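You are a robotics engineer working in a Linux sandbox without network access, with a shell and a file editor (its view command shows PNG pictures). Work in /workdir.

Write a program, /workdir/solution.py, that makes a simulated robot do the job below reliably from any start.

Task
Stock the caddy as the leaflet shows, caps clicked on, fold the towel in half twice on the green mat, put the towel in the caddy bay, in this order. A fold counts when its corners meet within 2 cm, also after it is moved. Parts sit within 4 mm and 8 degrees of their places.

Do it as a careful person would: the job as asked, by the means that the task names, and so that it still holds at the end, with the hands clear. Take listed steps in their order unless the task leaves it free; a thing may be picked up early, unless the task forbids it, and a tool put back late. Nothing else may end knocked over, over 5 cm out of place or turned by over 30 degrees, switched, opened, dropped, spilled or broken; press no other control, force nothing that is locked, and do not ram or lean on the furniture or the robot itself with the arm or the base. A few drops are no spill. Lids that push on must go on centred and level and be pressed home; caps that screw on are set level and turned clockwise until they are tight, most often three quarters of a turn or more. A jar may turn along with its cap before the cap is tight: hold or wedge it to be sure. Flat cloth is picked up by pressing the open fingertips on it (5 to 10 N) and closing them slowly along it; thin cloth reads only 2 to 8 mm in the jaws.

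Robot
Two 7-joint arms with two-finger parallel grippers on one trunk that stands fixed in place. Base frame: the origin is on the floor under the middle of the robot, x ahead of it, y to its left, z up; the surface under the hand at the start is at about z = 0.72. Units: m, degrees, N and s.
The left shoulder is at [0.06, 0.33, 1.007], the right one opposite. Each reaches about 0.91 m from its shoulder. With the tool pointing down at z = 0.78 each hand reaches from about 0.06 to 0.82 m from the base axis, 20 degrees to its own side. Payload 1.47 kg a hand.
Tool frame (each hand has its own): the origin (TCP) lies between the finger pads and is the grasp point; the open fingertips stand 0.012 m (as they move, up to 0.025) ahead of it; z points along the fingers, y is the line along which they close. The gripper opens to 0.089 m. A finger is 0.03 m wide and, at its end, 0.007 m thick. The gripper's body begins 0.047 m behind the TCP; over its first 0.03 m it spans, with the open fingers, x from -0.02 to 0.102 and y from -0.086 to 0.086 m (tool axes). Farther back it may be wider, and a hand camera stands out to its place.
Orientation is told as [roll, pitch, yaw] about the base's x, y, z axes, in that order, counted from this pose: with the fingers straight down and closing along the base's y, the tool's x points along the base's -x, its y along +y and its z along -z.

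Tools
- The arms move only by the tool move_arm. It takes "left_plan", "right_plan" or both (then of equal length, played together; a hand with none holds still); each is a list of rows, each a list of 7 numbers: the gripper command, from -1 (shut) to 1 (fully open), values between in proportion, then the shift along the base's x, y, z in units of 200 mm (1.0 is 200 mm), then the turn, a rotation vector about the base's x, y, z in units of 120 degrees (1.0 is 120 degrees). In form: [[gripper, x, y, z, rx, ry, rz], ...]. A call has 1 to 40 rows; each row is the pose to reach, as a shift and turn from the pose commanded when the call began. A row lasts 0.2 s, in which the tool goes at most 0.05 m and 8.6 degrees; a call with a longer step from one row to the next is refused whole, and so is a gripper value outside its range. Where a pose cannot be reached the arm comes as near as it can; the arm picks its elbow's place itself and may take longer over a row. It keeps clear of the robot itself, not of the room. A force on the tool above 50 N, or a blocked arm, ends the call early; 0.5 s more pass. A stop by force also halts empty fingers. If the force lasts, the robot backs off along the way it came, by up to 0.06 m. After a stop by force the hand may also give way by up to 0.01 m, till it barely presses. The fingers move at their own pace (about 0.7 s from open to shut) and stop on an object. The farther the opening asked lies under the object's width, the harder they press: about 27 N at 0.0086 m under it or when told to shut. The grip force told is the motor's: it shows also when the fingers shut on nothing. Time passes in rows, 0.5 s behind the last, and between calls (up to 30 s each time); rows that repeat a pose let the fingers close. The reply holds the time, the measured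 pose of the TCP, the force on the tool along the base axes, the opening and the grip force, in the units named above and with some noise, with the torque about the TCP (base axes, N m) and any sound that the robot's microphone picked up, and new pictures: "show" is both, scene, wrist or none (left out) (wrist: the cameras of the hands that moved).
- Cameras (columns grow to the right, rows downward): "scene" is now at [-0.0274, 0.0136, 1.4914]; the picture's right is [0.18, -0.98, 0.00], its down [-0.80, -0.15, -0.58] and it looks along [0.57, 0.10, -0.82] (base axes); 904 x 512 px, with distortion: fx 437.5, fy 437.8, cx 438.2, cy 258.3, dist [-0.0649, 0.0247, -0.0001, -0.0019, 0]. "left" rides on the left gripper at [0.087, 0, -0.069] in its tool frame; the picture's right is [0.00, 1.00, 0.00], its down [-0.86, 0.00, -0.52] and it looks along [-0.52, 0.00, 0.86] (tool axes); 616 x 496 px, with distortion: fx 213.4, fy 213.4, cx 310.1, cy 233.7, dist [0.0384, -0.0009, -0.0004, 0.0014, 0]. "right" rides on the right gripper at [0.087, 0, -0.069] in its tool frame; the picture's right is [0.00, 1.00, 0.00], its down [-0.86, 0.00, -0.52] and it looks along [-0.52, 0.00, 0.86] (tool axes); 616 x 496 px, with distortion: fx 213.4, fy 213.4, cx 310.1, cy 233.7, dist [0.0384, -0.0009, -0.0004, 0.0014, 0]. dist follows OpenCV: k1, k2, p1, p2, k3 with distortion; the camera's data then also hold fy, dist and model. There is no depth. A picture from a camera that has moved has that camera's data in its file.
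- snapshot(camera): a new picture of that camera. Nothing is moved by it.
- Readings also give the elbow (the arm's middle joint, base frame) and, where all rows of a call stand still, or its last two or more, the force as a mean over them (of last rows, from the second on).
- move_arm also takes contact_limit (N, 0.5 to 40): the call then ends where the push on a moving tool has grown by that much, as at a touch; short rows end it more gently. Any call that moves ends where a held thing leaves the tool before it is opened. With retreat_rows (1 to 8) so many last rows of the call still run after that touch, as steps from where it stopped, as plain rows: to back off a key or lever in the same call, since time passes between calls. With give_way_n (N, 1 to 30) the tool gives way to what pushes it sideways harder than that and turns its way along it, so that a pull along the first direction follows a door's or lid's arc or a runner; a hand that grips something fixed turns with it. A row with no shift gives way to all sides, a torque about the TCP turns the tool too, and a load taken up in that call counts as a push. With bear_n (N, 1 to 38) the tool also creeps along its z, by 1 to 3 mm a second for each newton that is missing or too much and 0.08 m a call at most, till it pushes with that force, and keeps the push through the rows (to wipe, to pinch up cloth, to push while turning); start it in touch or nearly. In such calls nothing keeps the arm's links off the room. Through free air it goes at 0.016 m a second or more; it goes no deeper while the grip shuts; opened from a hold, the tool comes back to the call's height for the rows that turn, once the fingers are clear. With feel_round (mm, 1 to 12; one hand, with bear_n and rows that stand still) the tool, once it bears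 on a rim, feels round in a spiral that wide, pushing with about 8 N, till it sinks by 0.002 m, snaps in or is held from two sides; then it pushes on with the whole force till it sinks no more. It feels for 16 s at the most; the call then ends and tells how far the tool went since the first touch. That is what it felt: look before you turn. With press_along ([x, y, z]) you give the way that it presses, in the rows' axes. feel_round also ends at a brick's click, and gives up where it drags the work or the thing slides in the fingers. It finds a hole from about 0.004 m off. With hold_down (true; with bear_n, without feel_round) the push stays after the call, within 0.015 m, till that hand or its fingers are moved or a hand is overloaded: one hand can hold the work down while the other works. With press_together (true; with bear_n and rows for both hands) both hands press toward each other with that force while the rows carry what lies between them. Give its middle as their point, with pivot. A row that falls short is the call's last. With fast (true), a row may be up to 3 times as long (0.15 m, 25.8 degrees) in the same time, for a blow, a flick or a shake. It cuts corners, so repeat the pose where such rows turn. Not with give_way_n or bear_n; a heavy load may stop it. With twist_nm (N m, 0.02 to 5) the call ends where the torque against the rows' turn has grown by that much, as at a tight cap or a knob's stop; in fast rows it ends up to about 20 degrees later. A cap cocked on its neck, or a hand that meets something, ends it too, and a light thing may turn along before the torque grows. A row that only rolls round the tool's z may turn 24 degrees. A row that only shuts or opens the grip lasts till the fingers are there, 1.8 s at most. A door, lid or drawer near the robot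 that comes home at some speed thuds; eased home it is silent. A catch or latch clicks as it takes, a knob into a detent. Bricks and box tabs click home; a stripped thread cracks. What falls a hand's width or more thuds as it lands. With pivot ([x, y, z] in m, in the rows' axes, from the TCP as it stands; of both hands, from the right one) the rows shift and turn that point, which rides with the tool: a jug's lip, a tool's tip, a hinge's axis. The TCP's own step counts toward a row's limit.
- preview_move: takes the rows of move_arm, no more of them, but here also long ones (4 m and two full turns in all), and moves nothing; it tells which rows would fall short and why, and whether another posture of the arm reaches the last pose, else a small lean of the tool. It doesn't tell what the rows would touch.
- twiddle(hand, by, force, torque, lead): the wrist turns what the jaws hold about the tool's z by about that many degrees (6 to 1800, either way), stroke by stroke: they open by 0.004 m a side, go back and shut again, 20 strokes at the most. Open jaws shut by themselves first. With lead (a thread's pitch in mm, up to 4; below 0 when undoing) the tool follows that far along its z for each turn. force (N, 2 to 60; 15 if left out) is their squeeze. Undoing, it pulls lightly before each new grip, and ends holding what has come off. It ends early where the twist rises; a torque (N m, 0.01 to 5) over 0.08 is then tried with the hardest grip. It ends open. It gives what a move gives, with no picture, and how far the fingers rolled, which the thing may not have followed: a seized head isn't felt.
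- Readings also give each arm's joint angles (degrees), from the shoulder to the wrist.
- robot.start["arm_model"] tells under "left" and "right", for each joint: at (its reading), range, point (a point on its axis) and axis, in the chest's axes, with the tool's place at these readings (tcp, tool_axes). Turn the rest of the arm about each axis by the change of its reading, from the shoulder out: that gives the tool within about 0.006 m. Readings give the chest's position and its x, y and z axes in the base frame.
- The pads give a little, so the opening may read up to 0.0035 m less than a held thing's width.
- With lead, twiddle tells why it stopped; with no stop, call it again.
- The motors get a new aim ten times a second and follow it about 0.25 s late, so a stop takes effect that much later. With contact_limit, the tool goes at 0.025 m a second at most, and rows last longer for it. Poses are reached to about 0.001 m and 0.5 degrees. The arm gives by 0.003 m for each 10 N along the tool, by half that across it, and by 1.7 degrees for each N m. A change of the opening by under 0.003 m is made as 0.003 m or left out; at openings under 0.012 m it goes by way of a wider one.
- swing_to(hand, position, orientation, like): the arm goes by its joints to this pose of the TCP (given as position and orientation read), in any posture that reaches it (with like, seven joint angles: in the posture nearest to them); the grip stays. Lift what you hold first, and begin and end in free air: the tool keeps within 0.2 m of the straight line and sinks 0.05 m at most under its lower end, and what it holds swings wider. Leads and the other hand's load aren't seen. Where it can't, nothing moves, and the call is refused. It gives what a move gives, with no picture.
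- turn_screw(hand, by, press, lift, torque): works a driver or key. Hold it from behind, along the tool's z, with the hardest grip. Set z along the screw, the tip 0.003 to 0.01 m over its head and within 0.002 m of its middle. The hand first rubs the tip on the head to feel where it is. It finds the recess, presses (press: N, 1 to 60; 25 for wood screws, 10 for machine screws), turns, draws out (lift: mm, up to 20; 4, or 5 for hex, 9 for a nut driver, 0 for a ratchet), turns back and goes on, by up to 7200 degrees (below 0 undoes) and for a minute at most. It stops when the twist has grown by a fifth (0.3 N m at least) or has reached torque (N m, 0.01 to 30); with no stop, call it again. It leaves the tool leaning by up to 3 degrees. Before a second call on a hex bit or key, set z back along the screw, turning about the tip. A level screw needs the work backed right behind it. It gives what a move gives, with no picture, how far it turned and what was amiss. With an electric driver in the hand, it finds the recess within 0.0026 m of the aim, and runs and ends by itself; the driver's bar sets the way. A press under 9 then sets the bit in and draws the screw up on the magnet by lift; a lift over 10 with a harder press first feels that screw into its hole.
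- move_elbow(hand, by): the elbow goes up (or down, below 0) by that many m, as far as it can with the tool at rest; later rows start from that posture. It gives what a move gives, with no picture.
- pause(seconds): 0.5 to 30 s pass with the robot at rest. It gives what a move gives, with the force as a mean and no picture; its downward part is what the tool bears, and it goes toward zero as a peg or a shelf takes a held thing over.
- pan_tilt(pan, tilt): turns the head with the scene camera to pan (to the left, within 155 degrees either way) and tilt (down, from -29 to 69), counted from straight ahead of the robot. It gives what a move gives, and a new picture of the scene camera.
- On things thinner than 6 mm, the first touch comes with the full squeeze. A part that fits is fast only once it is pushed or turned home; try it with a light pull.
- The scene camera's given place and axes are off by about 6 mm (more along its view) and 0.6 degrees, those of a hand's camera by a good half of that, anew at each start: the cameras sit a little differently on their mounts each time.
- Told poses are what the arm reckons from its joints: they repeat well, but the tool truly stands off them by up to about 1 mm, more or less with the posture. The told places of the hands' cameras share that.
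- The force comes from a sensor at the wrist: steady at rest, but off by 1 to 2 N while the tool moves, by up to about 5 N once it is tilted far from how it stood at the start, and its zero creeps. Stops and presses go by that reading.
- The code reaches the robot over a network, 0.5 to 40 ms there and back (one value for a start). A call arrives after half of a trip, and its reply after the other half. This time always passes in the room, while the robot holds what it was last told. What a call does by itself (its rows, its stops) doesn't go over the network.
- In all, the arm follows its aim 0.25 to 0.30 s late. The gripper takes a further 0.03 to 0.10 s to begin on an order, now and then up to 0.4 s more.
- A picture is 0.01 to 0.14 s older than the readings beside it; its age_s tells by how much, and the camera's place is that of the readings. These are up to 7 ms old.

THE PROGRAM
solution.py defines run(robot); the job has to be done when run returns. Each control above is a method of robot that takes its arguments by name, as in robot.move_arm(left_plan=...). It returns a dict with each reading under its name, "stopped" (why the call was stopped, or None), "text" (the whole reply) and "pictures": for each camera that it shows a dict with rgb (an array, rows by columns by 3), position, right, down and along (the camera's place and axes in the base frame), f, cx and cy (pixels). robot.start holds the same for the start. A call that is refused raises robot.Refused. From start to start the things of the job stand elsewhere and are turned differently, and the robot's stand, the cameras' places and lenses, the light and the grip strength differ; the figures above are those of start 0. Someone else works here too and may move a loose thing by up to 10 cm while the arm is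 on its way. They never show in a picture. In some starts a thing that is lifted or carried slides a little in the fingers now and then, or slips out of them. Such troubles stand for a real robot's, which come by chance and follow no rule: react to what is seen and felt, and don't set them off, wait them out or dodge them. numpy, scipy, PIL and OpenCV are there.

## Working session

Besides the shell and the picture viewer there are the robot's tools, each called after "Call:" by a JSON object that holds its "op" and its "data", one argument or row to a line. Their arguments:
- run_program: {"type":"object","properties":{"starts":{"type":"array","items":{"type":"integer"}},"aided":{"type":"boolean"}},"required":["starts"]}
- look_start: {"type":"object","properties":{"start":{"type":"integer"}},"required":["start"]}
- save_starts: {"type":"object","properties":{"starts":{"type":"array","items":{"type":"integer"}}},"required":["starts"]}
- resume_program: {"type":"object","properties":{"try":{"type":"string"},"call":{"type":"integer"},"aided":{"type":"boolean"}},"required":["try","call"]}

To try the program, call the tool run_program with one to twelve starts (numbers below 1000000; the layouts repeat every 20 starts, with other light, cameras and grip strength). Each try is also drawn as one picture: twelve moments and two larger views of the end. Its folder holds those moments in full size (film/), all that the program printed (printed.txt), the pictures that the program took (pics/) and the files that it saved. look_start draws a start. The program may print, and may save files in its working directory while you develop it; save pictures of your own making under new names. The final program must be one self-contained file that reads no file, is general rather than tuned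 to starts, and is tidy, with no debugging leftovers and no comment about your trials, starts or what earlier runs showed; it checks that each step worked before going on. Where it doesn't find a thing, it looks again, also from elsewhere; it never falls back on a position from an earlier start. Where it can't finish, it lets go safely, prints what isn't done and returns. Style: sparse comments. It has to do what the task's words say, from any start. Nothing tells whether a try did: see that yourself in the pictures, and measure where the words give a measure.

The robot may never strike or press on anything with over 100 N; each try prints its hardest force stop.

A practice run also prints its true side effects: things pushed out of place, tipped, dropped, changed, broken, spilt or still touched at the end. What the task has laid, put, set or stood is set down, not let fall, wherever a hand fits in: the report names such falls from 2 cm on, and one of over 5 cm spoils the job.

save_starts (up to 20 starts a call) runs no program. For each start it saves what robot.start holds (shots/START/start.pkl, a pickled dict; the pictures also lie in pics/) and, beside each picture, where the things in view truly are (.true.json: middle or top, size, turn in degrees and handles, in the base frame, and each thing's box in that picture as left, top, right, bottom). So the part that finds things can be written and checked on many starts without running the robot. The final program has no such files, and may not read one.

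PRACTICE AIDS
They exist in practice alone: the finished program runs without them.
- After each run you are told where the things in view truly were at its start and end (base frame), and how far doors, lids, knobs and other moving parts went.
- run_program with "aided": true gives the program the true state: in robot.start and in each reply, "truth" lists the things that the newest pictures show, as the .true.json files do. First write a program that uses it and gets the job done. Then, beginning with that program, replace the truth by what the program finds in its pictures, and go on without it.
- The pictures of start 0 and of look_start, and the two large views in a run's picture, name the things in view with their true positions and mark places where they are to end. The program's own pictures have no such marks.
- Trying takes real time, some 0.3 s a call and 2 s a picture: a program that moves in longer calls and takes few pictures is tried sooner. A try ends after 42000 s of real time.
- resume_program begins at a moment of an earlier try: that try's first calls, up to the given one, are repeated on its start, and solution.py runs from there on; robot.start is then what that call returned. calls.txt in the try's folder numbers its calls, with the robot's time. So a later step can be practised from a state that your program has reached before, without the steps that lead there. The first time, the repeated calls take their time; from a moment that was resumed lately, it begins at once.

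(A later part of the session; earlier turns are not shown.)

```bash
cd /workdir; cat src/70_stock.py; cat dev/dbg.py
```

```text
# ---------------------------------------------------------------- stocking the caddy

ORDER = ('pot', 'can', 'lid', 'red cap', 'green bottle', 'blue bottle', 'green cap', 'blue cap', 'remover', 'brush', 'swab tube')
# Each cap with the part that it goes on, and the height of its rim on that part when home.
CAPS = {'lid': ('pot', 0.0705), 'red cap': ('can', 0.14), 'green cap': ('green bottle', 0.0825), 'blue cap': ('blue bottle', 0.0825)}
SPINS = np.arange(-345, 15, 15)
PICK_PLAY, PLACE_PLAY = 0.005, 0.003
HAND = 'right'


class Stocker:
    def __init__(self, arms, hands):
        self.arms, self.hands, self.chain = arms, hands, arms.chain[HAND]
        self.caddy, self.bodies, self.placed = None, {}, set()

    def others(self, name):
        return [body for other, body in self.bodies.items() if other != name]

    def look(self, camera=HAND):
        return paint(self.arms.look(camera), level_grid(self.caddy.xy - [0.05, 0], (0.25, 0.22), 0.005, TABLE))

    def within_reach(self, pos, rot):
        joints = self.chain.posture(pos, rot)
        return joints is not None and abs(joints[6]) < 150 and joints[3] < 163

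    def go(self, way):
        return self.arms.play({HAND: way + way[-1:]})

    def visit(self, xy, z, nose):
        arms = self.arms
        way = arms.line(HAND, at(arms.aim[HAND][0], max(z, arms.aim[HAND][0][2])), gap=FULL)
        self.go(way + arms.line(HAND, *self.hands.pose(HAND, at(xy, z), nose, 0), start=way[-1]))
        return self.look()

    def spots(self, centre, half, cell=0.005):
        spots = level_grid(centre, half, cell, 0).reshape(-1, 3)[:, :2]
        spots = spots[spots[:, 0] < self.caddy.xy[0] + 0.2]
        return lifted(spots, self.caddy.ground(spots))

    def survey(self):
        """Find the caddy, and learn from its holes how the hand's camera is mounted."""
        arms = self.arms
        for _ in range(3):
            self.hands.park(HAND)
            self.caddy, match = spot_caddy(arms.look('scene'), (0.65, -0.15), (0.3, 0.45), range(0, 360, 4))
            plate = self.caddy.world(PLATE)
            if match < 0.6 or not self.hands.enter(HAND, at(plate - [0.1, 0], 0.98), -90):
                arms.robot.pan_tilt(pan=heading(plate), tilt=55)
                continue
            views = [self.visit(plate + shift, z, nose) for shift, z, nose in (
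                ((-0.03, 0), 0.91, -90), ((-0.03, 0), 0.84, -90), ((-0.07, 0), 0.91, -45), ((-0.07, 0.0), 0.91, 20),
                ((-0.03, 0), 0.91, 90), ((-0.03, -0.02), 0.84, 90), ((-0.03, 0), 0.91, 90))]
            caddy, match = spot_caddy(views[0], plate, 0.04, self.caddy.yaw + np.arange(-4, 5))
            caddy, fix, share = fit_caddy(views, caddy, list(HOLES), True)
            log('caddy', caddy.xy.round(4), round(caddy.yaw, 2), match, share, fix.round(4).tolist(), arms.reply['time_s'])
            if share > 0.25:
                self.caddy, arms.fix[HAND] = caddy, fix
                return
        raise Failed('the caddy was not found')

    def find_parts(self):
        """Find all that is still to be placed, standing in front of the caddy or fallen anywhere."""
        centre = self.caddy.xy
        views = [self.visit(centre + shift, 0.93, nose) for shift, nose in (
            ((-0.22, -0.17), 45), ((-0.27, -0.02), 0), ((-0.22, 0.13), -45))]
        self.bodies = {name: self.bodies[name] for name in self.placed}
        spots, doubtful = self.spots(centre - [0.15, 0], (0.3, 0.35)), []
        for name in SHAPES:
            if name not in self.placed:
                body, fit = find_part(views, name, spots[spots[:, 2] == TABLE], self.others(name))
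                if fit < 1:
                    body, fit = self.best_pose(views, name, spots)
                    log(' found', name, body and off(body), body and body.axis.round(1), round(fit, 2))
                if fit > 0.7:
                    self.bodies[name] = body
                    doubtful += [body] * (fit < 0.85 or not body.upright)
        for body in doubtful:
            if not self.inspect(body):
                del self.bodies[body.name]

    def best_pose(self, views, name, spots):
        holes = [at(self.caddy.hole(hole), CADDY_FLOOR) for hole in HOLES if HOLES[hole][2] > SHAPES[name].radius]
        return max(find_part(views, name, np.vstack([spots, *holes]), self.others(name)),
                   find_part(views, name, spots, self.others(name), lying=True), key=lambda found: found[1])

    def search(self, name):
        """Look all over the table for a part, from the head and from the hand, and then closely at the likeliest places."""
        centre = self.caddy.xy
        spots = self.spots(centre + [-0.12, 0.15], (0.32, 0.55), 0.007)
        views = [self.visit(centre + shift, 0.98, nose) for shift, nose in (((-0.08, -0.1), 0), ((-0.2, 0.2), 0))]
        self.hands.park(HAND)
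        guesses = [self.best_pose([view], name, spots) for view in (*views, self.look('scene'))]
        self.hands.enter(HAND, at(centre - [0.2, 0], 1.0), 0)
        for guess, fit in sorted(guesses, key=lambda found: -found[1]):
            log(' guess', name, guess and off(guess), round(fit, 2))
            if fit > 0.45 and self.inspect(guess):
                return
        raise Failed(f'the {name} was not found')

    def inspect(self, guess):
        """Look at a part from two sides; True if it is there."""
        name, xy = guess.name, guess.middle[:2]
        outward = heading(xy - self.chain.shoulder[:2])
        views = [self.visit(xy - 0.03 * toward(outward), 0.93, outward + turn) for turn in (-80, 0, 80)]
        body, fit = self.best_pose(views, name, self.spots(xy, 0.06, 0.004))
        log(' inspected', name, body and off(body), body and body.axis.round(2), round(fit, 2))
        if fit > 0.65:
            self.bodies[name] = body
        return fit > 0.65

    def seat(self, name):
        if name in CAPS:
            return Body(name, self.bodies[CAPS[name][0]].point(CAPS[name][1]))
        return Body(name, at(self.caddy.hole(name), CADDY_FLOOR))

    def route(self, body):
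        """The next pose for a part, and the plan to get it there: its seat, or else a step by way of the empty bay."""
        shape = body.shape
        spots = [self.caddy.world(BAY + shift) for shift in ((0, 0), (0.05, 0), (-0.05, 0))]
        standing = [Body(body.name, at(spot, CADDY_FLOOR)) for spot in spots]
        lying = (Body(body.name, at(spots[0] - toward(a) * shape.height / 2, CADDY_FLOOR + shape.radius), at(toward(a), 0))
                 for a in (180, -135, 135, -90, 90, 0))
        onward = (pose for pose in lying if any(self.plan(pose, stand) for stand in standing))
        for goal in itertools.chain([self.seat(body.name)] * body.upright, standing, onward):
            plan = self.plan(body, goal)
            if plan:
                return goal, plan
        raise Failed(f'there is no room to take the {body.name}')

    def ceiling(self, name, start, end):
        """The height at which the hand clears what stands about its way."""
        run = end[:2] - start[:2]
        tops = [CADDY_TOP + 0.02]
        for body in self.others(name):
            share = np.clip((body.middle[:2] - start[:2]) @ run / max(run @ run, 1e-9), 0, 1)
            if np.linalg.norm(start[:2] + share * run - body.middle[:2]) < 0.14:
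                tops.append(body.top)
        return max(tops) + 0.02

    def carry_way(self, grip, start, end):
        """Rows that take a held part from one pose of the hand up, across and down to another."""
        line = self.arms.line
        across = line(HAND, *end, start=(*start, 0))
        bodies = [grip.body(np.zeros(3), rot) for _, rot, _ in across]
        high = self.ceiling(grip.name, start[0], end[0]) + max(0.03, *(body.top - 2 * body.middle[2] for body in bodies))
        way = line(HAND, at(start[0], max(high, start[0][2])), start=(*start, grip.width - 0.009))
        way += line(HAND, at(end[0], max(high, end[0][2])), end[1], start=way[-1])
        return way + line(HAND, *end, start=way[-1])

    def plan(self, body, goal):
        """The grip and the two spins that leave the hand most room at a part and at its goal, or None."""
        name, others = body.name, self.others(body.name)
        if body.upright and goal.upright:
            kinds = [(pitch, 0.012) for pitch in (0, 15, 30, 45, 55, -15, -30)]
        else:
            kinds = [(pitch, depth) for pitch in (45, 58, -30, -38, 90, 70, -70, -90, -125, -135, 145) for depth in (0.01, 0.003)]
        options = []
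        for pitch, depth in kinds:
            for rank, low in enumerate(GRIPS[name]):
                grip = Grip(name, pitch, low, depth)
                pick, place = (np.minimum(grip.rooms(pose, SPINS, play, others, self.caddy), 0.011)
                               for pose, play in ((body, PICK_PLAY), (goal, PLACE_PLAY)))
                merit = (np.minimum.outer(pick, place) + 0.2 * np.add.outer(pick, place) - 5e-5 * abs(pitch) + 0.3 * depth
                         - 0.0015 * rank - 8e-6 * (np.abs(np.subtract.outer(SPINS, SPINS)) + np.abs(SPINS + 170)))
                options += [(merit[i, j], grip, SPINS[i], SPINS[j]) for i in np.flatnonzero(pick > 0.002)
                            for j in np.flatnonzero(place > 0.002)]
        feasible = functools.cache(lambda grip, pose, spin: all(self.within_reach(*grip.pose(pose, spin, rise)) for rise in (0, 0.07)))
        ranked = (option[1:] for option in sorted(options, key=lambda option: -option[0]))
        ranked = (option for option in ranked if feasible(option[0], goal, option[2]) and feasible(option[0], body, option[1]))
        for grip, spin, last in itertools.islice(ranked, 150):
            if all(self.within_reach(*row[:2]) for row in self.carry_way(grip, grip.pose(body, spin), grip.pose(goal, last))[::2]):
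                return grip, spin, last
        return None

    def reach_for(self, pos, rot, gap):
        """Bring the empty hand over everything to a pose."""
        arms = self.arms
        start = arms.aim[HAND][0]
        high = self.ceiling(None, start, pos) + 0.03
        way = arms.line(HAND, at(start, max(high, start[2])))
        if np.abs(np.array(arms.reply[HAND + '_joint angles'])[[0, 2]]).max() > 100:
            self.go(way + arms.line(HAND, *self.hands.pose(HAND, at(self.caddy.xy - [0.16, 0], 1.0), 0, 0), start=way[-1]))
            self.hands.enter(HAND, at(self.caddy.xy - [0.18, 0], 1.0), 0)
            way = arms.line(HAND)
        way += arms.line(HAND, at(pos, max(high, pos[2])), rot, gap, start=way[-1])
        if not self.go(way + arms.line(HAND, pos, start=way[-1])):
            raise Missed('the hand did not get there')

    def confirm(self, body, reach):
        """The part as the hand's camera sees it now, within reach of where it was."""
        view, others = self.look(), self.others(body.name)
        if not body.upright:
            seen, quality = edge_fit([view], body, others, level_grid((0, 0), reach / 2, 0.0005, 0).reshape(-1, 3))
        else:
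            seen, quality = settle([view], body, others, reach)
        like = likeness([view], seen, others)[0]
        log('  seen', off(seen), round(quality, 2), round(like, 2), self.arms.reply['time_s'])
        if like < 0.2 or quality < 0.22:
            raise Missed(f'the {body.name} is not where it was')
        return seen

    def pick(self, body, grip, spin):
        arms = self.arms
        pos, rot = grip.pose(body, spin)
        rise = body.top + 0.045 - pos[2]
        self.reach_for(pos + rise * UP, rot, grip.width + 2 * PICK_PLAY)
        for reach in (0.01, 0.005, 0.005):
            last, body = body, self.confirm(body, reach)
            if reach < 0.01 and np.linalg.norm(body.foot - last.foot) < 0.002:
                break
            arms.move(HAND, *grip.pose(body, spin, rise))
        self.bodies[body.name] = body
        if not arms.move(HAND, *grip.pose(body, spin), step=0.02, contact_limit=3):
            raise Missed(f'the fingers touched something on the way to the {body.name}')
        arms.move(HAND, gap=grip.width - 0.009)
        if abs(arms.opening(HAND) - grip.width) > 0.005:
            arms.move(HAND, gap=grip.width + 2 * PICK_PLAY)
            raise Missed(f'the fingers did not get the {body.name}')

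    def carry(self, grip, goal, spin, rise):
        arms = self.arms
        arrived = self.go(self.carry_way(grip, arms.aim[HAND], grip.pose(goal, spin, rise)))
        if arms.opening(HAND) < grip.width - 0.005:
            raise Missed(f'the {grip.name} slipped out')
        return arrived

    def lower(self, grip, goal, spin, limit):
        """Lower a held part until it rests; returns how far over its goal it stopped."""
        self.arms.move(HAND, *grip.pose(goal, spin, -0.008), step=0.004, contact_limit=limit)
        return self.shortfall(grip, goal)

    def shortfall(self, grip, goal):
        if self.arms.opening(HAND) < grip.width - 0.005:
            raise Missed(f'the {grip.name} slipped out')
        log('   foot over goal', (1000 * (grip.body(*self.arms.pose(HAND)).foot - goal.foot)).round(1))
        return grip.body(*self.arms.pose(HAND)).foot[2] - goal.foot[2]

    def let_go(self, grip, goal):
        arms = self.arms
        self.bodies[goal.name] = goal
        arms.move(HAND, gap=grip.width + 2 * PLACE_PLAY)
        self.go(arms.line(HAND, at(arms.aim[HAND][0], goal.top + 0.045), step=0.02))

    def set_down(self, grip, goal, spin):
        self.carry(grip, goal, spin, 0.02)
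        self.lower(grip, goal, spin, 4)
        self.let_go(grip, goal)

    def push(self, limit):
        """Push straight down, harder and harder, until something snaps or the force reaches the limit."""
        arms = self.arms
        start, snaps = arms.pose(HAND)[0], arms.snaps
        for _ in range(18):
            pos, force = arms.pose(HAND)[0], arms.force(HAND)[2]
            if arms.snaps > snaps or force > limit - 1 or start[2] - pos[2] > 0.02:
                break
            if not arms.move(HAND, arms.aim[HAND][0] + at(start - pos, -np.clip(0.0005 * (limit - force), 0.001, 0.005)), count=2):
                break
        log('    pushed', (1000 * (arms.pose(HAND)[0] - start)).round(1), arms.force(HAND), arms.snaps - snaps)

    def press(self, cap):
        """Press on the middle of a cap with the shut fingertips."""
        arms = self.arms
        points, now = np.vstack(hand_points(0)), split(arms.aim[HAND][1])[1]
        bodies = [body for body in self.others(cap.name) if body.name != CAPS[cap.name][0]]
        for pitch, yaw in itertools.product((0, 10, 20, 30, 45), sorted(SPINS, key=lambda yaw: abs(wrap(yaw - now)))):
            rot = attitude(yaw, pitch)
            pos = cap.point(cap.shape.height) - tool_axes(rot) @ [-0.015 * (pitch > 0), 0, finger_reach(0)]
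            if (room_for(pos + points @ tool_axes(rot).T, bodies, self.caddy) > 0.01
                    and all(self.within_reach(pos + rise * UP, rot) for rise in (-0.04, 0.03))):
                self.reach_for(pos + 0.015 * UP, rot, 0)
                arms.move(HAND, pos - 0.01 * UP, step=0.004, contact_limit=3)
                self.push(47)
                arms.move(HAND, pos + 0.03 * UP, step=0.02)
                return

    def insert(self, grip, seat, spin):
        """Put a held part into its hole or a held cap on its part; False if it is still in the hand."""
        arms, name = self.arms, seat.name
        depth = (self.bodies[CAPS[name][0]].top if name in CAPS else CADDY_TOP) - seat.foot[2]
        if not self.carry(grip, seat, spin, depth + 0.025) or not self.in_place():
            return False
        seat, snaps = self.seat(name), arms.snaps
        arms.move(HAND, *grip.pose(seat, spin, depth + 0.01))
        if self.lower(grip, seat, spin, 8) > 0.009:
            arms.play({HAND: [(*arms.aim[HAND], arms.gap[HAND])] * 3}, bear_n=10, feel_round=5, press_along=[0, 0, -1])
            brief(arms, HAND, '   felt')
            if self.shortfall(grip, seat) > 0.009:
                return False
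        self.let_go(grip, seat)
        if name in CAPS:
            for _ in range(2):
                if arms.snaps == snaps:
                    self.press(seat)
            if arms.snaps == snaps:
                raise Failed(f'the {name} did not click on')
        return True

    def in_place(self):
        """Check over the caddy that it still stands where it did."""
        empty = [name for name in HOLES if name not in self.placed]
        view = self.look()
        caddy, _, share = fit_caddy([view], self.caddy, empty)
        likes = [likeness([view], self.bodies[name], self.others(name)) for name in self.placed]
        log('  caddy', (1000 * (caddy.xy - self.caddy.xy)).round(1), round(caddy.yaw - self.caddy.yaw, 1), round(share, 2), [round(l, 1) for l, n in likes if n > 150])
        return True

    def advance(self, name):
        """Take a part to its seat, or to a pose from which that will be possible; True once it is seated."""
        body = self.bodies[name]
        goal, (grip, spin, last) = self.route(body)
        log('plan', name, 'pitch', round(grip.pitch), 'foot', grip.foot.round(3), spin, last, goal.foot.round(3), goal.axis.round(1))
        self.pick(body, grip, spin)
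        if not np.allclose(goal.foot, self.seat(name).foot):
            self.set_down(grip, goal, last)
            if not self.inspect(goal):
                raise Missed(f'the {name} did not stay where it was put')
            return False
        if not self.insert(grip, goal, last):
            self.set_down(grip, self.bodies[name], spin)
            raise Missed(f'the {name} did not go in')
        return True

    def stock(self):
        self.survey()
        self.find_parts()
        for name in ORDER:
            for _ in range(8):
                try:
                    if name not in self.bodies:
                        self.search(name)
                    if self.advance(name):
                        self.placed.add(name)
                        break
                except Missed as reason:
                    print(f'Looking again: {reason}.')
                    log('MISSED', reason)
                    self.go(self.arms.line(HAND, at(self.arms.aim[HAND][0], 0.96)))
                    self.find_parts()
            else:
                raise Failed(f'the {name} could not be put in its place')

# ---- dev only
import pickle, time
def note(a, h, tag=''):
    r = a.reply
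    keep = [l[:170] for l in r['text'].split('\n') if not l.startswith(('left_', 'right_', 'chest', 'head', 'time', 'left joints', 'right joints', 'stopped in row'))]
    log(tag, "t", r['time_s'], f"{r[h + '_position']} {r[h + '_orientation']} F{r[h + '_force']} o{r[h + '_opening']} g{r[h + '_grip_force']} q{[round(v) for v in r[h + '_joint angles']]}", 'STOP' if r['stopped'] else '', keep or '')
def truth(r):
    return {t['name']: t for t in r.get('truth', [])}
def tw(r):
    t = truth(r).get('towel')
    if t:
        c = np.array(t['own_corners'])
        log("   towel", t['own_corners'], 'open', t['lies_open'], 'top', t['top_z'], 'sides', np.round(np.linalg.norm(c - np.roll(c, 1, 0), axis=1), 3))
        return c
def brief(a, h, tag):
    r = a.reply
    log(f"{tag} {h[0]} t{r['time_s']} z{r[h+'_position'][2]} F{r[h+'_force']} o{r[h+'_opening']} g{r[h+'_grip_force']}", [l[:110] for l in r['text'].split('\n') if not l.startswith(('left_', 'right_', 'chest', 'head', 'time', 'left joints', 'right joints', 'stops so'))] or '')
def park(a, h):
    a.swing(h, np.array([0.3, a.chain[h].side * 0.55, 1.05]), attitude(180))
def corners(a, cam='scene'):
    return tw(a.robot.snapshot(camera=cam))
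MODEL = {'left': {'at': [31.41, -6.32, -2.9, 120.87, -0.37, 65.41, -151.31], 'range': [[-175.0, 175.0], [-116.0, 118.0], [-175.0, 175.0], [-3.0, 181.0], [-175.0, 175.0], [-95.0, 178.0], [-175.0, 175.0]], 'point': [[0.06, 0.33, 0.0], [0.06, 0.33, 0.0], [0.0325, 0.3468, 0.2912], [0.0783, 0.3219, 0.297], [0.3801, 0.1574, 0.2251], [0.3801, 0.1574, 0.2251], [0.4469, 0.1209, 0.1281]], 'axis': [[0.0, 0.0, -1.0], [0.5212, 0.8534, 0.0], [0.0939, -0.0573, -0.9939], [0.4777, 0.8785, -0.0056], [-0.7979, 0.4365, 0.4157], [0.48, 0.8773, 0.0002], [-0.0005, 0.0, 1.0]], 'slides': [False, False, False, False, False, False, False], 'tcp': [0.4469, 0.1209, -0.0217], 'tool_axes': [[-1.0, 0.0, -0.0005], [0.0, 1.0, 0.0], [0.0005, 0.0, -1.0]]}, 'right': {'at': [80.16, -31.32, -48.12, 124.14, -23.24, 78.9, -138.75], 'range': [[-175.0, 175.0], [-116.0, 118.0], [-175.0, 175.0], [-3.0, 181.0], [-175.0, 175.0], [-95.0, 178.0], [-175.0, 175.0]], 'point': [[0.06, -0.33, 0.0], [0.06, -0.33, 0.0], [0.034, -0.4801, 0.2503], [0.0776, -0.4573, 0.2685], [0.3607, -0.2496, 0.2726], [0.3607, -0.2496, 0.2726], [0.4179, -0.1995, 0.1756]], 'axis': [[0.0, 0.0, 1.0], [-0.9853, 0.171, 0.0], [-0.0889, -0.5122, 0.8543], [-0.5489, 0.7408, 0.3871], [0.7378, 0.6471, -0.1922], [-0.6594, 0.7518, -0.0002], [0.0003, 0.0, -1.0]], 'slides': [False, False, False, False, False, False, False], 'tcp': [0.4179, -0.1995, 0.0258], 'tool_axes': [[-1.0, -0.0001, -0.0003], [-0.0001, 1.0, 0.0], [0.0003, 0.0, -1.0]]}}
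LOG = []
def log(*args):
    with open('log.txt', 'a') as f: print(*args, file=f)
def resumed(robot):
    robot.start.setdefault('arm_model', MODEL)
    a = Arms(robot)
    for h in HANDS:
        a.gap[h] = 0 if a.opening(h) < 0.012 else a.opening(h)
    return a
def hands_resumed(a):
    H = Hands(a)
    for h in HANDS:
        r = a.aim[h][1]; nose = wrap(split(r)[1] + 180)
        f = lambda v: (r.inv() * lean(v[2], v[0] + 90) * attitude(v[0] + 180, v[1])).as_rotvec()
        H.bearing[h] = tuple(optimize.least_squares(f, [nose, 0, 0]).x.round(1))
    return H

_play = Arms.play
def _logged(self, ways, **options):
    ok = _play(self, ways, **options)
    if not ok and 'as much as was asked' not in self.reply['text'] or 'thud' in self.reply['text']: log('   !!', self.reply['time_s'], [l[:200] for l in self.reply['text'].split('\n') if not l.startswith(('left_', 'right_', 'chest', 'head', 'time', 'left joints', 'right joints', 'stops so'))], [[round(v) for v in self.reply[h + '_joint angles']] for h in ways])
    return ok
Arms.play = _logged
_swing = Arms.swing
def _swung(self, hand, pos, rot):
    ok = _swing(self, hand, pos, rot)
    if not ok: log('   !! swing failed', hand, np.round(pos, 3), rot.as_euler('xyz', degrees=True).round())
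    return ok
Arms.swing = _swung

NAMES={'air duster can':'can','wipes pot':'pot','blue spray bottle':'blue bottle','green spray bottle':'green bottle','swab tube':'swab tube','keyboard brush':'brush','label remover bottle':'remover','blue spray cap':'blue cap','green spray cap':'green cap','red spray cap':'red cap','teal pot lid':'lid'}
TRUE = {}
SHOTS = []
def _look(self, camera):
    r = dict(self.robot.snapshot(camera=camera), time_s=self.reply.get('time_s', 0))
    for n, t in truth(r).items():
        n = NAMES.get(n, n); old = TRUE.get(n)
        if old and 'centre' in t and n != 'towel' and np.linalg.norm(np.subtract(t['centre'], old['centre'])) > 0.004 and n != TRUE.get('held'):
            log('  ## MOVED', n, old['centre'], '->', t['centre'], 'tilt', t.get('tilt'), 'yaw', old['yaw'], t['yaw'], 'between', old['t'], r['time_s'])
        TRUE[n] = dict(t, t=r['time_s'])
    TRUE['now'] = r['time_s']
    p = r['pictures'][camera]
    SHOTS.append(dict(camera=camera, t=r['time_s'], fix=self.fix[camera].copy(), truth=truth(r), gap=self.opening(camera) if camera in HANDS else None,
                      pose={h: (self.pose(h)[0], self.pose(h)[1].as_matrix()) for h in HANDS}))
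    pickle.dump(SHOTS, open('shots.pkl', 'wb'))
    return View(p, self.fix[camera], self.opening(camera) if camera in HANDS else None)
Arms.look = _look
def off(body):
    t = TRUE.get(body.name)
    if not t: return 'no truth'
    e = (body.point(body.shape.height / 2) - t['centre']) * 1000
    return f"[{e[0]:.1f} {e[1]:.1f} {e[2]:.1f} tilt {t['tilt']}{'' if t['t'] == TRUE['now'] else ' OLD'}]"

_pick = Stocker.pick
def _picked(self, body, *args):
    TRUE['held'] = None
    _pick(self, body, *args)
    TRUE['held'] = body.name
Stocker.pick = _picked

def spread_of(a, tag, cam='scene'):
    t = truth(a.robot.snapshot(camera=cam)).get('towel')
    if not t: return log(tag, 'no towel')
    c = np.array(t['own_corners']); d = c[:, None] - c[None]
    log(tag, 'mean', c.mean(0).round(3), 'rel', ((c - c.mean(0)) * 1000).round().astype(int).tolist(), 'max xy %.0f 3d %.0f' % (1000 * np.linalg.norm(d[..., :2], axis=2).max(), 1000 * np.linalg.norm(d, axis=2).max()), 'open', t['lies_open'], 'top', t['top_z'], 'o', a.opening('left'), a.opening('right'))
    return c
def start2(robot):
    a = resumed(robot); T = Towel(a); H = T.hands = hands_resumed(a)
    T.mat = Mat(0.5603, 0.2494, 0, 0.46, 0.40)
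    a.fix.update(scene=np.array([0.0047, -0.0034, 0.0051, -0.0057, -0.0015, -0.0062]), left=np.array([0.0003, -0.0017, -0.0097, -0.0023, 0.006, 0.0031]), right=np.array([-0.0016, -0.0012, 0.0016, 0.0023, -0.0071, 0.0023]))
    return a, T, H

def own():
    t = TRUE.get('towel')
    return np.array(t['own_corners']) if t else None
def nearest(p):
    c = own()
    if c is None: return ''
    d = np.linalg.norm(c[:, :2] - p, axis=1); return f'true corner {d.argmin()} at {1000 * d.min():.0f} z {c[d.argmin(), 2]}'
def folded(folds):
    c = own()
    if c is None: return
    d = 1000 * np.linalg.norm(c[:, None] - c[None], axis=2)
    log('   true', c.round(3).tolist(), 'open', TRUE['towel']['lies_open'], 'top', TRUE['towel']['top_z'], 'DIST', np.sort(d[np.triu_indices(4, 1)]).round().astype(int).tolist())
def stocked(caddy):
    s = Stocker.__new__(Stocker); s.caddy, s.bodies = caddy, {}
    for n in ORDER: s.bodies[n] = s.seat(n)
    return list(s.bodies.values())
```

```bash
cd /workdir; cat src/30_parts.py src/35_grips.py
```

```text
# ---------------------------------------------------------------- the parts

COLOURS = ('red', 'orange', 'yellow', 'green', 'teal', 'blue', 'white', 'dark', 'wood', 'metal')
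HUES = {'red': (358, 11, 0.3), 'orange': (20, 7, 0.62), 'yellow': (46, 8, 0.58), 'green': (127, 19, 0.33),
        'teal': (180, 14, 0.35), 'blue': (222, 15, 0.42)}
WOOD = np.array([0.86, 0.78, 0.62])


class Shape:
    """A round part: outline points (height, radius in mm) with the colour from each point to the next."""

    def __init__(self, *outline):
        self.z, self.r = (np.array([point[k] for point in outline]) / 1000 for k in (0, 1))
        self.colours = [COLOURS.index(point[2]) for point in outline]
        self.height, self.radius = self.z[-1], self.r.max()
        self.main = max(set(self.colours) - {COLOURS.index('metal')},
                        key=lambda c: np.diff(self.z)[np.array(self.colours[:-1]) == c].sum())

    def radius_at(self, z):
        return np.interp(z, self.z + np.arange(len(self.z)) * 1e-7, self.r)


def spray_bottle(colour):
    return Shape((0, 19, colour), (72, 19, colour), (82, 11, 'white'), (82, 10.5, 'white'), (92, 10.5, 'white'),
                 (92, 6.5, 'white'), (104, 6.5, 'white'))


def plain_cap(colour, height=27, radius=13.3):
    return Shape((0, radius, colour), (height, radius, colour))


SHAPES = {
    'can': Shape((0, 26, 'metal'), (40, 26, 'red'), (112, 26, 'metal'), (122, 26, 'metal'), (133, 19, 'metal'),
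                 (140, 10.5, 'white'), (149, 10.5, 'white'), (149, 6.5, 'white'), (161, 6.5, 'white')),
    'blue bottle': spray_bottle('blue'),
    'green bottle': spray_bottle('green'),
    'pot': Shape((0, 25, 'white'), (68, 25, 'white'), (72, 22, 'white'), (82, 22, 'white')),
    'remover': Shape((0, 14, 'orange'), (55, 14, 'orange'), (61, 9, 'dark'), (75, 9, 'dark')),
    'swab tube': Shape((0, 14, 'yellow'), (65, 14, 'white'), (65, 14.3, 'white'), (78, 14.3, 'white')),
    'brush': Shape((0, 11.7, 'dark'), (45, 11.7, 'metal'), (57, 11.7, 'dark'), (57, 10, 'dark'), (76, 12.7, 'dark'),
                   (80, 11, 'dark')),
    'lid': plain_cap('teal', 17, 25),
    'red cap': plain_cap('red'),
    'blue cap': plain_cap('blue'),
    'green cap': plain_cap('green'),
}


class Body:
    """A part at a pose: the middle of its foot and the direction of its axis."""

    def __init__(self, name, foot, axis=UP):
        self.name, self.shape = name, SHAPES[name]
        self.foot, self.axis = np.array(foot, float), unit(axis)

    def point(self, height):
        return self.foot + self.axis * height

    @property
    def middle(self):
        return self.point(self.shape.height / 2)

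    @property
    def upright(self):
        return bool(self.axis[2] > 0.97)

    @property
    def top(self):
        """The height of its highest point."""
        return self.middle[2] + abs(self.axis[2]) * self.shape.height / 2 + np.linalg.norm(self.axis[:2]) * self.shape.radius

    def frame(self, eye):
        """Axes (toward the eye, across, along) and the eye's distance from and along the axis."""
        offset = eye - self.foot
        along = offset @ self.axis
        out = offset - along * self.axis + 1e-6 * np.cross(self.axis, [0.3, 0.5, 0.7])
        return np.array([unit(out), np.cross(self.axis, unit(out)), self.axis]), np.linalg.norm(out), along


def ramp(value, low, high):
    return np.clip((value - low) / (high - low), 0, 1)


def balanced(view, wood_points):
    """The picture scaled so that the table top, seen at most of the given points, has a fixed colour."""
    image = cv2.GaussianBlur(view.rgb.astype(np.float32), (0, 0), 0.7) + 1
    pixels = view.project(wood_points)
    seen = view.sample(image, wood_points)[in_sight(view, pixels)]
    seen = seen[(seen[:, 0] > 0.9 * seen[:, 2]) & (seen[:, 2] > 0.5 * seen[:, 0]) & (seen[:, 0] > 0.9 * seen[:, 1])]
    if len(seen) < 30:
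        return image / 255
    bright = seen.sum(1)
    wood = np.median(seen[bright > 0.85 * np.percentile(bright, 85)], 0)
    return image * (WOOD / wood).astype(np.float32)


def paint(view, wood_points):
    """Add to a view how much each pixel looks like each colour, and its edge tensor."""
    image = balanced(view, wood_points)
    hue, sat, val = cv2.split(cv2.cvtColor(image, cv2.COLOR_RGB2HSV))
    maps = {name: ramp(np.abs(wrap(hue - mean)), width + 5, width - 2) * ramp(sat, least - 0.08, least + 0.05)
            * ramp(val, 0.06, 0.12) for name, (mean, width, least) in HUES.items()}
    warm = np.abs(wrap(hue - 35)) < 25
    maps['white'] = np.where(warm, ramp(sat, 0.2, 0.13), ramp(sat, 0.26, 0.18)) * ramp(val, 0.36, 0.5)
    maps['dark'] = ramp(val, 0.5, 0.4) * np.where(warm, ramp(sat, 0.6, 0.5), ramp(sat, 0.3, 0.18))
    maps['wood'] = warm * ramp(sat, 0.13, 0.2) * ramp(sat, 0.52, 0.44) * ramp(val, 0.4, 0.5)
    maps['metal'] = ramp(sat, 0.5, 0.35)
    view.maps = np.dstack([maps[name] for name in COLOURS]).astype(np.float32)
    root = np.sqrt(image)
    dx, dy = (cv2.Sobel(root, cv2.CV_32F, *order, scale=1 / 8) for order in ((1, 0), (0, 1)))
    view.edges = np.dstack([(dx * dx).sum(2), (dx * dy).sum(2), (dy * dy).sum(2)])
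    return view


def draw(view, body, labels, first):
    """Paint a body into a label picture, with first + its colours' numbers."""
    shape = body.shape
    axes, _, along = body.frame(view.pos)
    ring = np.array([toward(a) for a in range(0, 360, 10)]) @ axes[:2]
    rings = [np.round(view.project(body.point(z) + r * ring) * 16).astype(np.int32) for z, r in zip(shape.z, shape.r)]
    for k in sorted(range(len(rings) - 1), key=lambda k: -abs(shape.z[k:k + 2].mean() - along)):
        cv2.fillConvexPoly(labels, cv2.convexHull(np.vstack(rings[k:k + 2])), first + shape.colours[k], shift=4)


def silhouette(view, body, others):
    """Label picture: 1 + colour on the body, 100 and more where others hide it."""
    labels = np.zeros(view.rgb.shape[:2], np.uint8)
    draw(view, body, labels, 1)
    for other in others:
        stacked = np.linalg.norm((other.middle - body.middle)[:2]) < 0.01
        if (other.top > body.top if stacked else
                np.linalg.norm((other.middle - view.pos)[:2]) < np.linalg.norm((body.middle - view.pos)[:2])):
            if ((np.array([other.foot, other.point(other.shape.height)]) - view.pos) @ view.axes[2]).min() > 0.03:
                draw(view, other, labels, 100)
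    return labels


def outline(view, body, others):
    """Visible points on a body's outline and colour borders, with their normals in the picture."""
    shape = body.shape
    axes, out, along = body.frame(view.pos)
    points, tangents = [], []
    for z, r in zip(shape.z, shape.r):
        for angle in np.linspace(0, 360, int(2 * math.pi * r / 0.002), endpoint=False):
            points.append([*(r * toward(angle)), z])
            tangents.append([*toward(angle + 90), 0])
    for z in np.arange(0.001, shape.height, 0.002):
        r = shape.radius_at(z)
        slope = (shape.radius_at(z + 1e-5) - r) / 1e-5
        cosine = (r + slope * (along - z)) / out
        for side in (-1, 1) if abs(cosine) < 1 else ():
            way = toward(side * math.degrees(math.acos(cosine)))
            points.append([*(r * way), z])
            tangents.append([*(slope * way), 1])
    points = body.foot + np.array(points) @ axes
    pixels = view.project(points)
    run = view.project(points + 1e-4 * np.array(tangents) @ axes) - pixels
    normals = run[:, ::-1] * [1, -1] / np.maximum(np.linalg.norm(run, axis=1), 1e-9)[:, None]
    keep = in_sight(view, pixels)
    points, pixels, normals = points[keep], pixels[keep], normals[keep]
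    labels = silhouette(view, body, others)
    one, two = (labels[tuple(np.round(pixels + side * normals).astype(int).T[::-1])] for side in (-1.8, 1.8))
    keep = (one != two) & (np.maximum(one, two) < 100)
    return points[keep], normals[keep]


def edge_fit(views, body, others, shifts, turns=None):
    """Of the body's poses after small shifts (and turns about its middle), the one that lies best on edges."""
    turns = np.zeros_like(shifts) if turns is None else turns
    middle = body.middle
    total, count = np.zeros(len(shifts)), 0
    for view in views:
        points, normals = outline(view, body, others)
        if len(points) < 10:
            continue
        tensor = view.sample(view.edges, points + shifts[:, None] + np.cross(turns[:, None], points - middle))
        x, y = normals.T
        across = tensor[..., 0] * x * x + 2 * tensor[..., 1] * x * y + tensor[..., 2] * y * y
        strength = np.sqrt(np.maximum(1.5 * across - 0.5 * (tensor[..., 0] + tensor[..., 2]), 0))
        total += (strength / (strength + 0.06)).sum(1)
        count += len(points)
    if not count:
        return body, 0.0
    best = total.argmax()
    turn = Rot.from_rotvec(turns[best])
    return Body(body.name, middle + shifts[best] + turn.apply(body.foot - middle), turn.apply(body.axis)), total[best] / count


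def settle(views, body, others, reach):
    """Fit an upright body sideways."""
    quality = 0.0
    for half, step in ((reach, 0.001), (0.0012, 0.0002)):
        body, quality = edge_fit(views, body, others, level_grid((0, 0), half, step, 0).reshape(-1, 3))
    return body, quality


def body_distance(points, body):
    local = points - body.foot
    height = local @ body.axis
    out = np.sqrt(np.maximum((local ** 2).sum(-1) - height ** 2, 0))
    levels = np.unique(np.r_[body.shape.z, (body.shape.z[1:] + body.shape.z[:-1]) / 2])
    radii = body.shape.radius_at(levels - 1e-6)
    steps = [(z, r) for z, r in zip(levels, radii) if r > radii[levels > z].max(initial=0)]
    return np.min([np.hypot(np.maximum(out - r, 0), np.maximum(np.maximum(height - z, -height), 0)) for z, r in steps], 0)


def likeness(views, body, others):
    """How well the colours on and around a body agree with it (up to 1), and on how many pixels."""
    total = weight = pixels = 0
    for view in views:
        if (body.foot - view.pos) @ view.axes[2] < 0.03:
            continue
        labels = silhouette(view, body, others)
        own = ((labels > 0) & (labels < 100)).astype(np.uint8)
        rim = cv2.dilate(own, np.ones((7, 7), np.uint8)) & ~cv2.dilate(own, np.ones((3, 3), np.uint8)) & (labels == 0)
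        inner, outer = (np.argwhere(mask) for mask in (own & (labels != 1 + COLOURS.index('metal')), rim))
        inner, outer = (tuple(p[in_sight(view, p[:, ::-1])].T) for p in (inner, outer))
        if len(inner[0]) < 25 or len(outer[0]) < 10:
            continue
        colours = labels[inner].astype(int) - 1
        main = max(set(body.shape.colours) - {COLOURS.index('metal')}, key=lambda c: (colours == c).sum())
        size = math.sqrt(len(colours))
        total += size * (view.maps[(*inner, colours)].mean() - 0.8 * view.maps[outer][:, main].mean())
        weight += size
        pixels += len(colours)
    return total / max(weight, 1), pixels


def tumble(views, body, others):
    """Fit a body that may lie at any slant."""
    dice = np.random.default_rng(0)
    quality = 0.0
    for size in (0.006, 0.004, 0.0025, 0.0015, 0.0008):
        shifts, turns = dice.normal(size=(2, 1200, 3)) * [1, 1, 0.6] * size * (np.arange(1200) > 0)[:, None]
        body, quality = edge_fit(views, body, others, shifts, turns * 1.5 / body.shape.height)
    return body, quality


def votes(views, name, feet, axis):
    """Rough likeness of a part with its foot at each of many places."""
    shape = SHAPES[name]
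    probes = []
    for z in np.linspace(0.1, 0.9, 5) * shape.height:
        r, colour = shape.radius_at(z), shape.colours[np.searchsorted(shape.z, z) - 1]
        if COLOURS[colour] != 'metal':
            probes += [(*(r * toward(a)), z, colour, 1) for a in (-50, 0, 50)]
            probes += [(0, side * (r + 0.006), z, colour, -0.7) for side in (-1, 1)]
    top, colour = shape.r[-1], shape.colours[-1]
    if axis[2]:
        probes += [(*(0.6 * top * toward(a)), shape.height, colour, 1) for a in range(0, 360, 72)]
        probes += [(*((top + 0.007) * toward(a)), shape.height, colour, -0.7) for a in (-90, -135, 180, 135, 90)]
        probes += [(*((shape.r[0] + 0.007) * toward(a)), 0, COLOURS.index('wood'), 0.6) for a in (-90, -45, 0, 45, 90)]
    else:
        probes += [(0, 0, z, shape.main, -2) for z in (-0.015, shape.height + 0.015)]
    out, across, along, colours, weights = np.array(probes).T
    total, count = np.zeros(len(feet)), np.zeros(len(feet))
    for view in views:
        seen = in_sight(view, view.project(feet + axis * shape.height / 2))
        if not seen.any():
            continue
        side = np.cross(axis, view.pos - feet[seen])
        side /= np.linalg.norm(side, axis=1)[:, None] + 1e-9
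        points = (feet[seen, None] + np.cross(side, axis)[:, None] * out[:, None] + side[:, None] * across[:, None]
                  + axis * along[:, None])
        x, y = np.clip(np.round(view.project(points)), 0, np.array(view.rgb.shape[1::-1]) - 1).astype(int).transpose(2, 0, 1)
        total[seen] += view.maps[y, x, colours.astype(int)] @ weights / weights.clip(0).sum()
        count[seen] += 1
    return total / (count + 0.6)


def find_part(views, name, spots, others, lying=False):
    """The best pose for a part on one of the spots beside the others, and how well it fits (0.8 and more is good)."""
    shape = SHAPES[name]
    middles = spots + UP * (shape.radius if lying else shape.height / 2)
    for other in others:
        middles = middles[body_distance(np.minimum(middles, [9, 9, other.middle[2]]), other) > min(shape.radius, shape.height / 2) - 0.004]
    if lying:
        middles = middles[np.max([view.sample(view.maps[..., shape.main], middles[:, None])[:, 0] for view in views], 0) > 0.1]
    axes = [at(toward(a), 0) for a in range(0, 360, 15)] if lying else [UP]
    score = np.array([votes(views, name, middles - axis * shape.height / 2, axis) for axis in axes])
    best, best_fit = None, 0.0
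    for _ in range(4):
        if score.max(initial=0) < 0.12:
            break
        k, i = np.unravel_index(score.argmax(), score.shape)
        score[np.ix_(np.array(axes) @ axes[k] > 0.7, np.linalg.norm(middles - middles[i], axis=1) < 0.02)] = 0
        body = Body(name, middles[i] - axes[k] * shape.height / 2, axes[k])
        body, quality = tumble(views, body, others) if lying else settle(views, body, others, 0.007)
        fit = quality + likeness(views, body, others)[0]
        if fit > best_fit:
            best, best_fit = body, fit
    return best, best_fit


# ---------------------------------------------------------------- choosing grips

# Heights over a part's foot at which the fingers may end, best first.
GRIPS = {'can': (0.09, 0.102), 'pot': (0.04, 0.052), 'blue bottle': (0.042, 0.056), 'green bottle': (0.042, 0.056),
         'remover': (0.037, 0.042), 'swab tube': (0.042, 0.058), 'brush': (0.038, 0.058), 'lid': (0.003,),
         'red cap': (0.005, 0.013), 'blue cap': (0.005, 0.013), 'green cap': (0.005, 0.013)}


def finger_reach(gap):
    return math.sqrt(0.05 ** 2 - ((gap - 0.02) / 2) ** 2) - 0.0245


def tool_axes(rot):
    return rot.as_matrix() @ TOOL_AT_REST


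def hand_points(gap):
    """Points on the surface of a hand, in tool axes: (fingers, everything else)."""
    tip = finger_reach(gap)
    fingers = [(x, side * (gap / 2 + thick), tip - back) for side in (-1, 1) for x in np.linspace(-0.015, 0.015, 5)
               for back, thick in ((0, 0), (0, 0.007), (0.01, 0.013), (0.02, 0.013), (0.032, 0.013), (0.045, 0.013))]
    elbow = [np.interp(gap, (0, 0.026, 0.05, 0.066, 0.089), values) for values in
             ((0.052, 0.063, 0.074, 0.08, 0.088), (-0.04, -0.047, -0.053, -0.06, -0.071))]
    link = [*np.linspace((gap / 2 + 0.013, tip - 0.03), elbow, 7), *np.linspace(elbow, (0.051, -0.1), 4)[1:]]
    rest = [(x, side * y, z) for y, z in link for side in (-1, 1) for x in (-0.007, 0.007)]
    rest += [(x, y, -0.047) for x in np.linspace(-0.022, 0.022, 5) for y in np.linspace(-0.051, 0.051, 9)]
    rest += [(side * np.interp(-z, (0.047, 0.11), (0.022, 0.036)), y, z) for side in (-1, 1)
             for y in np.linspace(-0.051, 0.051, 7) for z in np.arange(-0.062, -0.16, -0.015)]
    rest += [(*(0.045 * toward(a)), z) for a in range(0, 360, 30) for z in np.arange(-0.17, -0.27, -0.02)]
    rest += [(x, y, z) for x, z in ((0.05, -0.085), (0.065, -0.08), (0.078, -0.074), (0.09, -0.068), (0.1, -0.068),
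                                    (0.111, -0.075), (0.111, -0.09), (0.1, -0.105)) for y in (-0.017, 0, 0.017)]
    return np.array(fingers), np.array(rest)


def room_for(points, bodies, caddy):
    """Least distance of each set of points from the bodies, the caddy and the leaflet that stands behind it."""
    uv = caddy.local(points[..., :2])
    outside = np.linalg.norm(np.maximum(np.abs(uv) - CADDY_HALF, 0), axis=-1)
    inside = np.clip((BAY_HALF - np.abs(uv - BAY)).min(-1), 0, np.maximum(points[..., 2] - CADDY_FLOOR, 0) * 5)
    room = np.hypot(outside + inside, np.maximum(points[..., 2] - CADDY_TOP, 0) * 2)
    room = np.minimum(room, np.minimum(caddy.xy[0] + 0.2 - points[..., 0], (points[..., 2] - TABLE) * 5))
    middle = points.reshape(-1, 3).mean(0)
    for body in bodies:
        if np.linalg.norm(body.foot[:2] - middle[:2]) < 0.33:
            room = np.minimum(room, body_distance(points, body))
    return room.min(-1)


class Grip:
    """How a part is held: at a pitch to the fingers, which end at a height over its foot and reach depth past its axis."""

    def __init__(self, name, pitch, low, depth=0.012):
        c, s = toward(pitch)
        self.name, self.pitch, self.width = name, pitch, 2 * SHAPES[name].radius
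        self.axis = np.array([s, 0, -c])
        height = low + 0.015 * abs(s) + depth * abs(c)
        if abs(pitch) > 60:
            height = SHAPES[name].height - height if abs(pitch) > 100 else SHAPES[name].height * 0.45
        self.foot = np.array([0, 0, finger_reach(self.width) - depth]) - height * self.axis

    def body(self, pos, rot):
        return Body(self.name, pos + tool_axes(rot) @ self.foot, tool_axes(rot) @ self.axis)

    def pose(self, body, spin, rise=0.0):
        """The hand's pose on a body, turned by spin about its axis."""
        tip = unit(np.cross(UP, body.axis + [1e-9, 0, 0])) * math.acos(np.clip(body.axis[2], -1, 1))
        rot = Rot.from_rotvec(tip) * attitude(spin, self.pitch)
        return body.foot - tool_axes(rot) @ self.foot + rise * UP, rot

    def rooms(self, body, spins, play, bodies, caddy):
        """The hand's clearance at each spin, with the fingers open by play a side."""
        fingers, rest = hand_points(self.width + 2 * play)
        rooms = np.zeros(len(spins))
        poses = [(pos, tool_axes(rot)) for pos, rot in (self.pose(body, spin) for spin in spins)]
        usable = [k for k, (_, axes) in enumerate(poses) if abs(axes[2, 1]) < 0.27 and axes[2, 2] < -0.45]
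        if usable and body_distance(rest, Body(self.name, self.foot, self.axis)).min() > 0.004:
            points = np.array([poses[k][0] + np.vstack([fingers, rest]) @ poses[k][1].T for k in usable])
            rooms[usable] = room_for(points, bodies, caddy)
        return rooms
```

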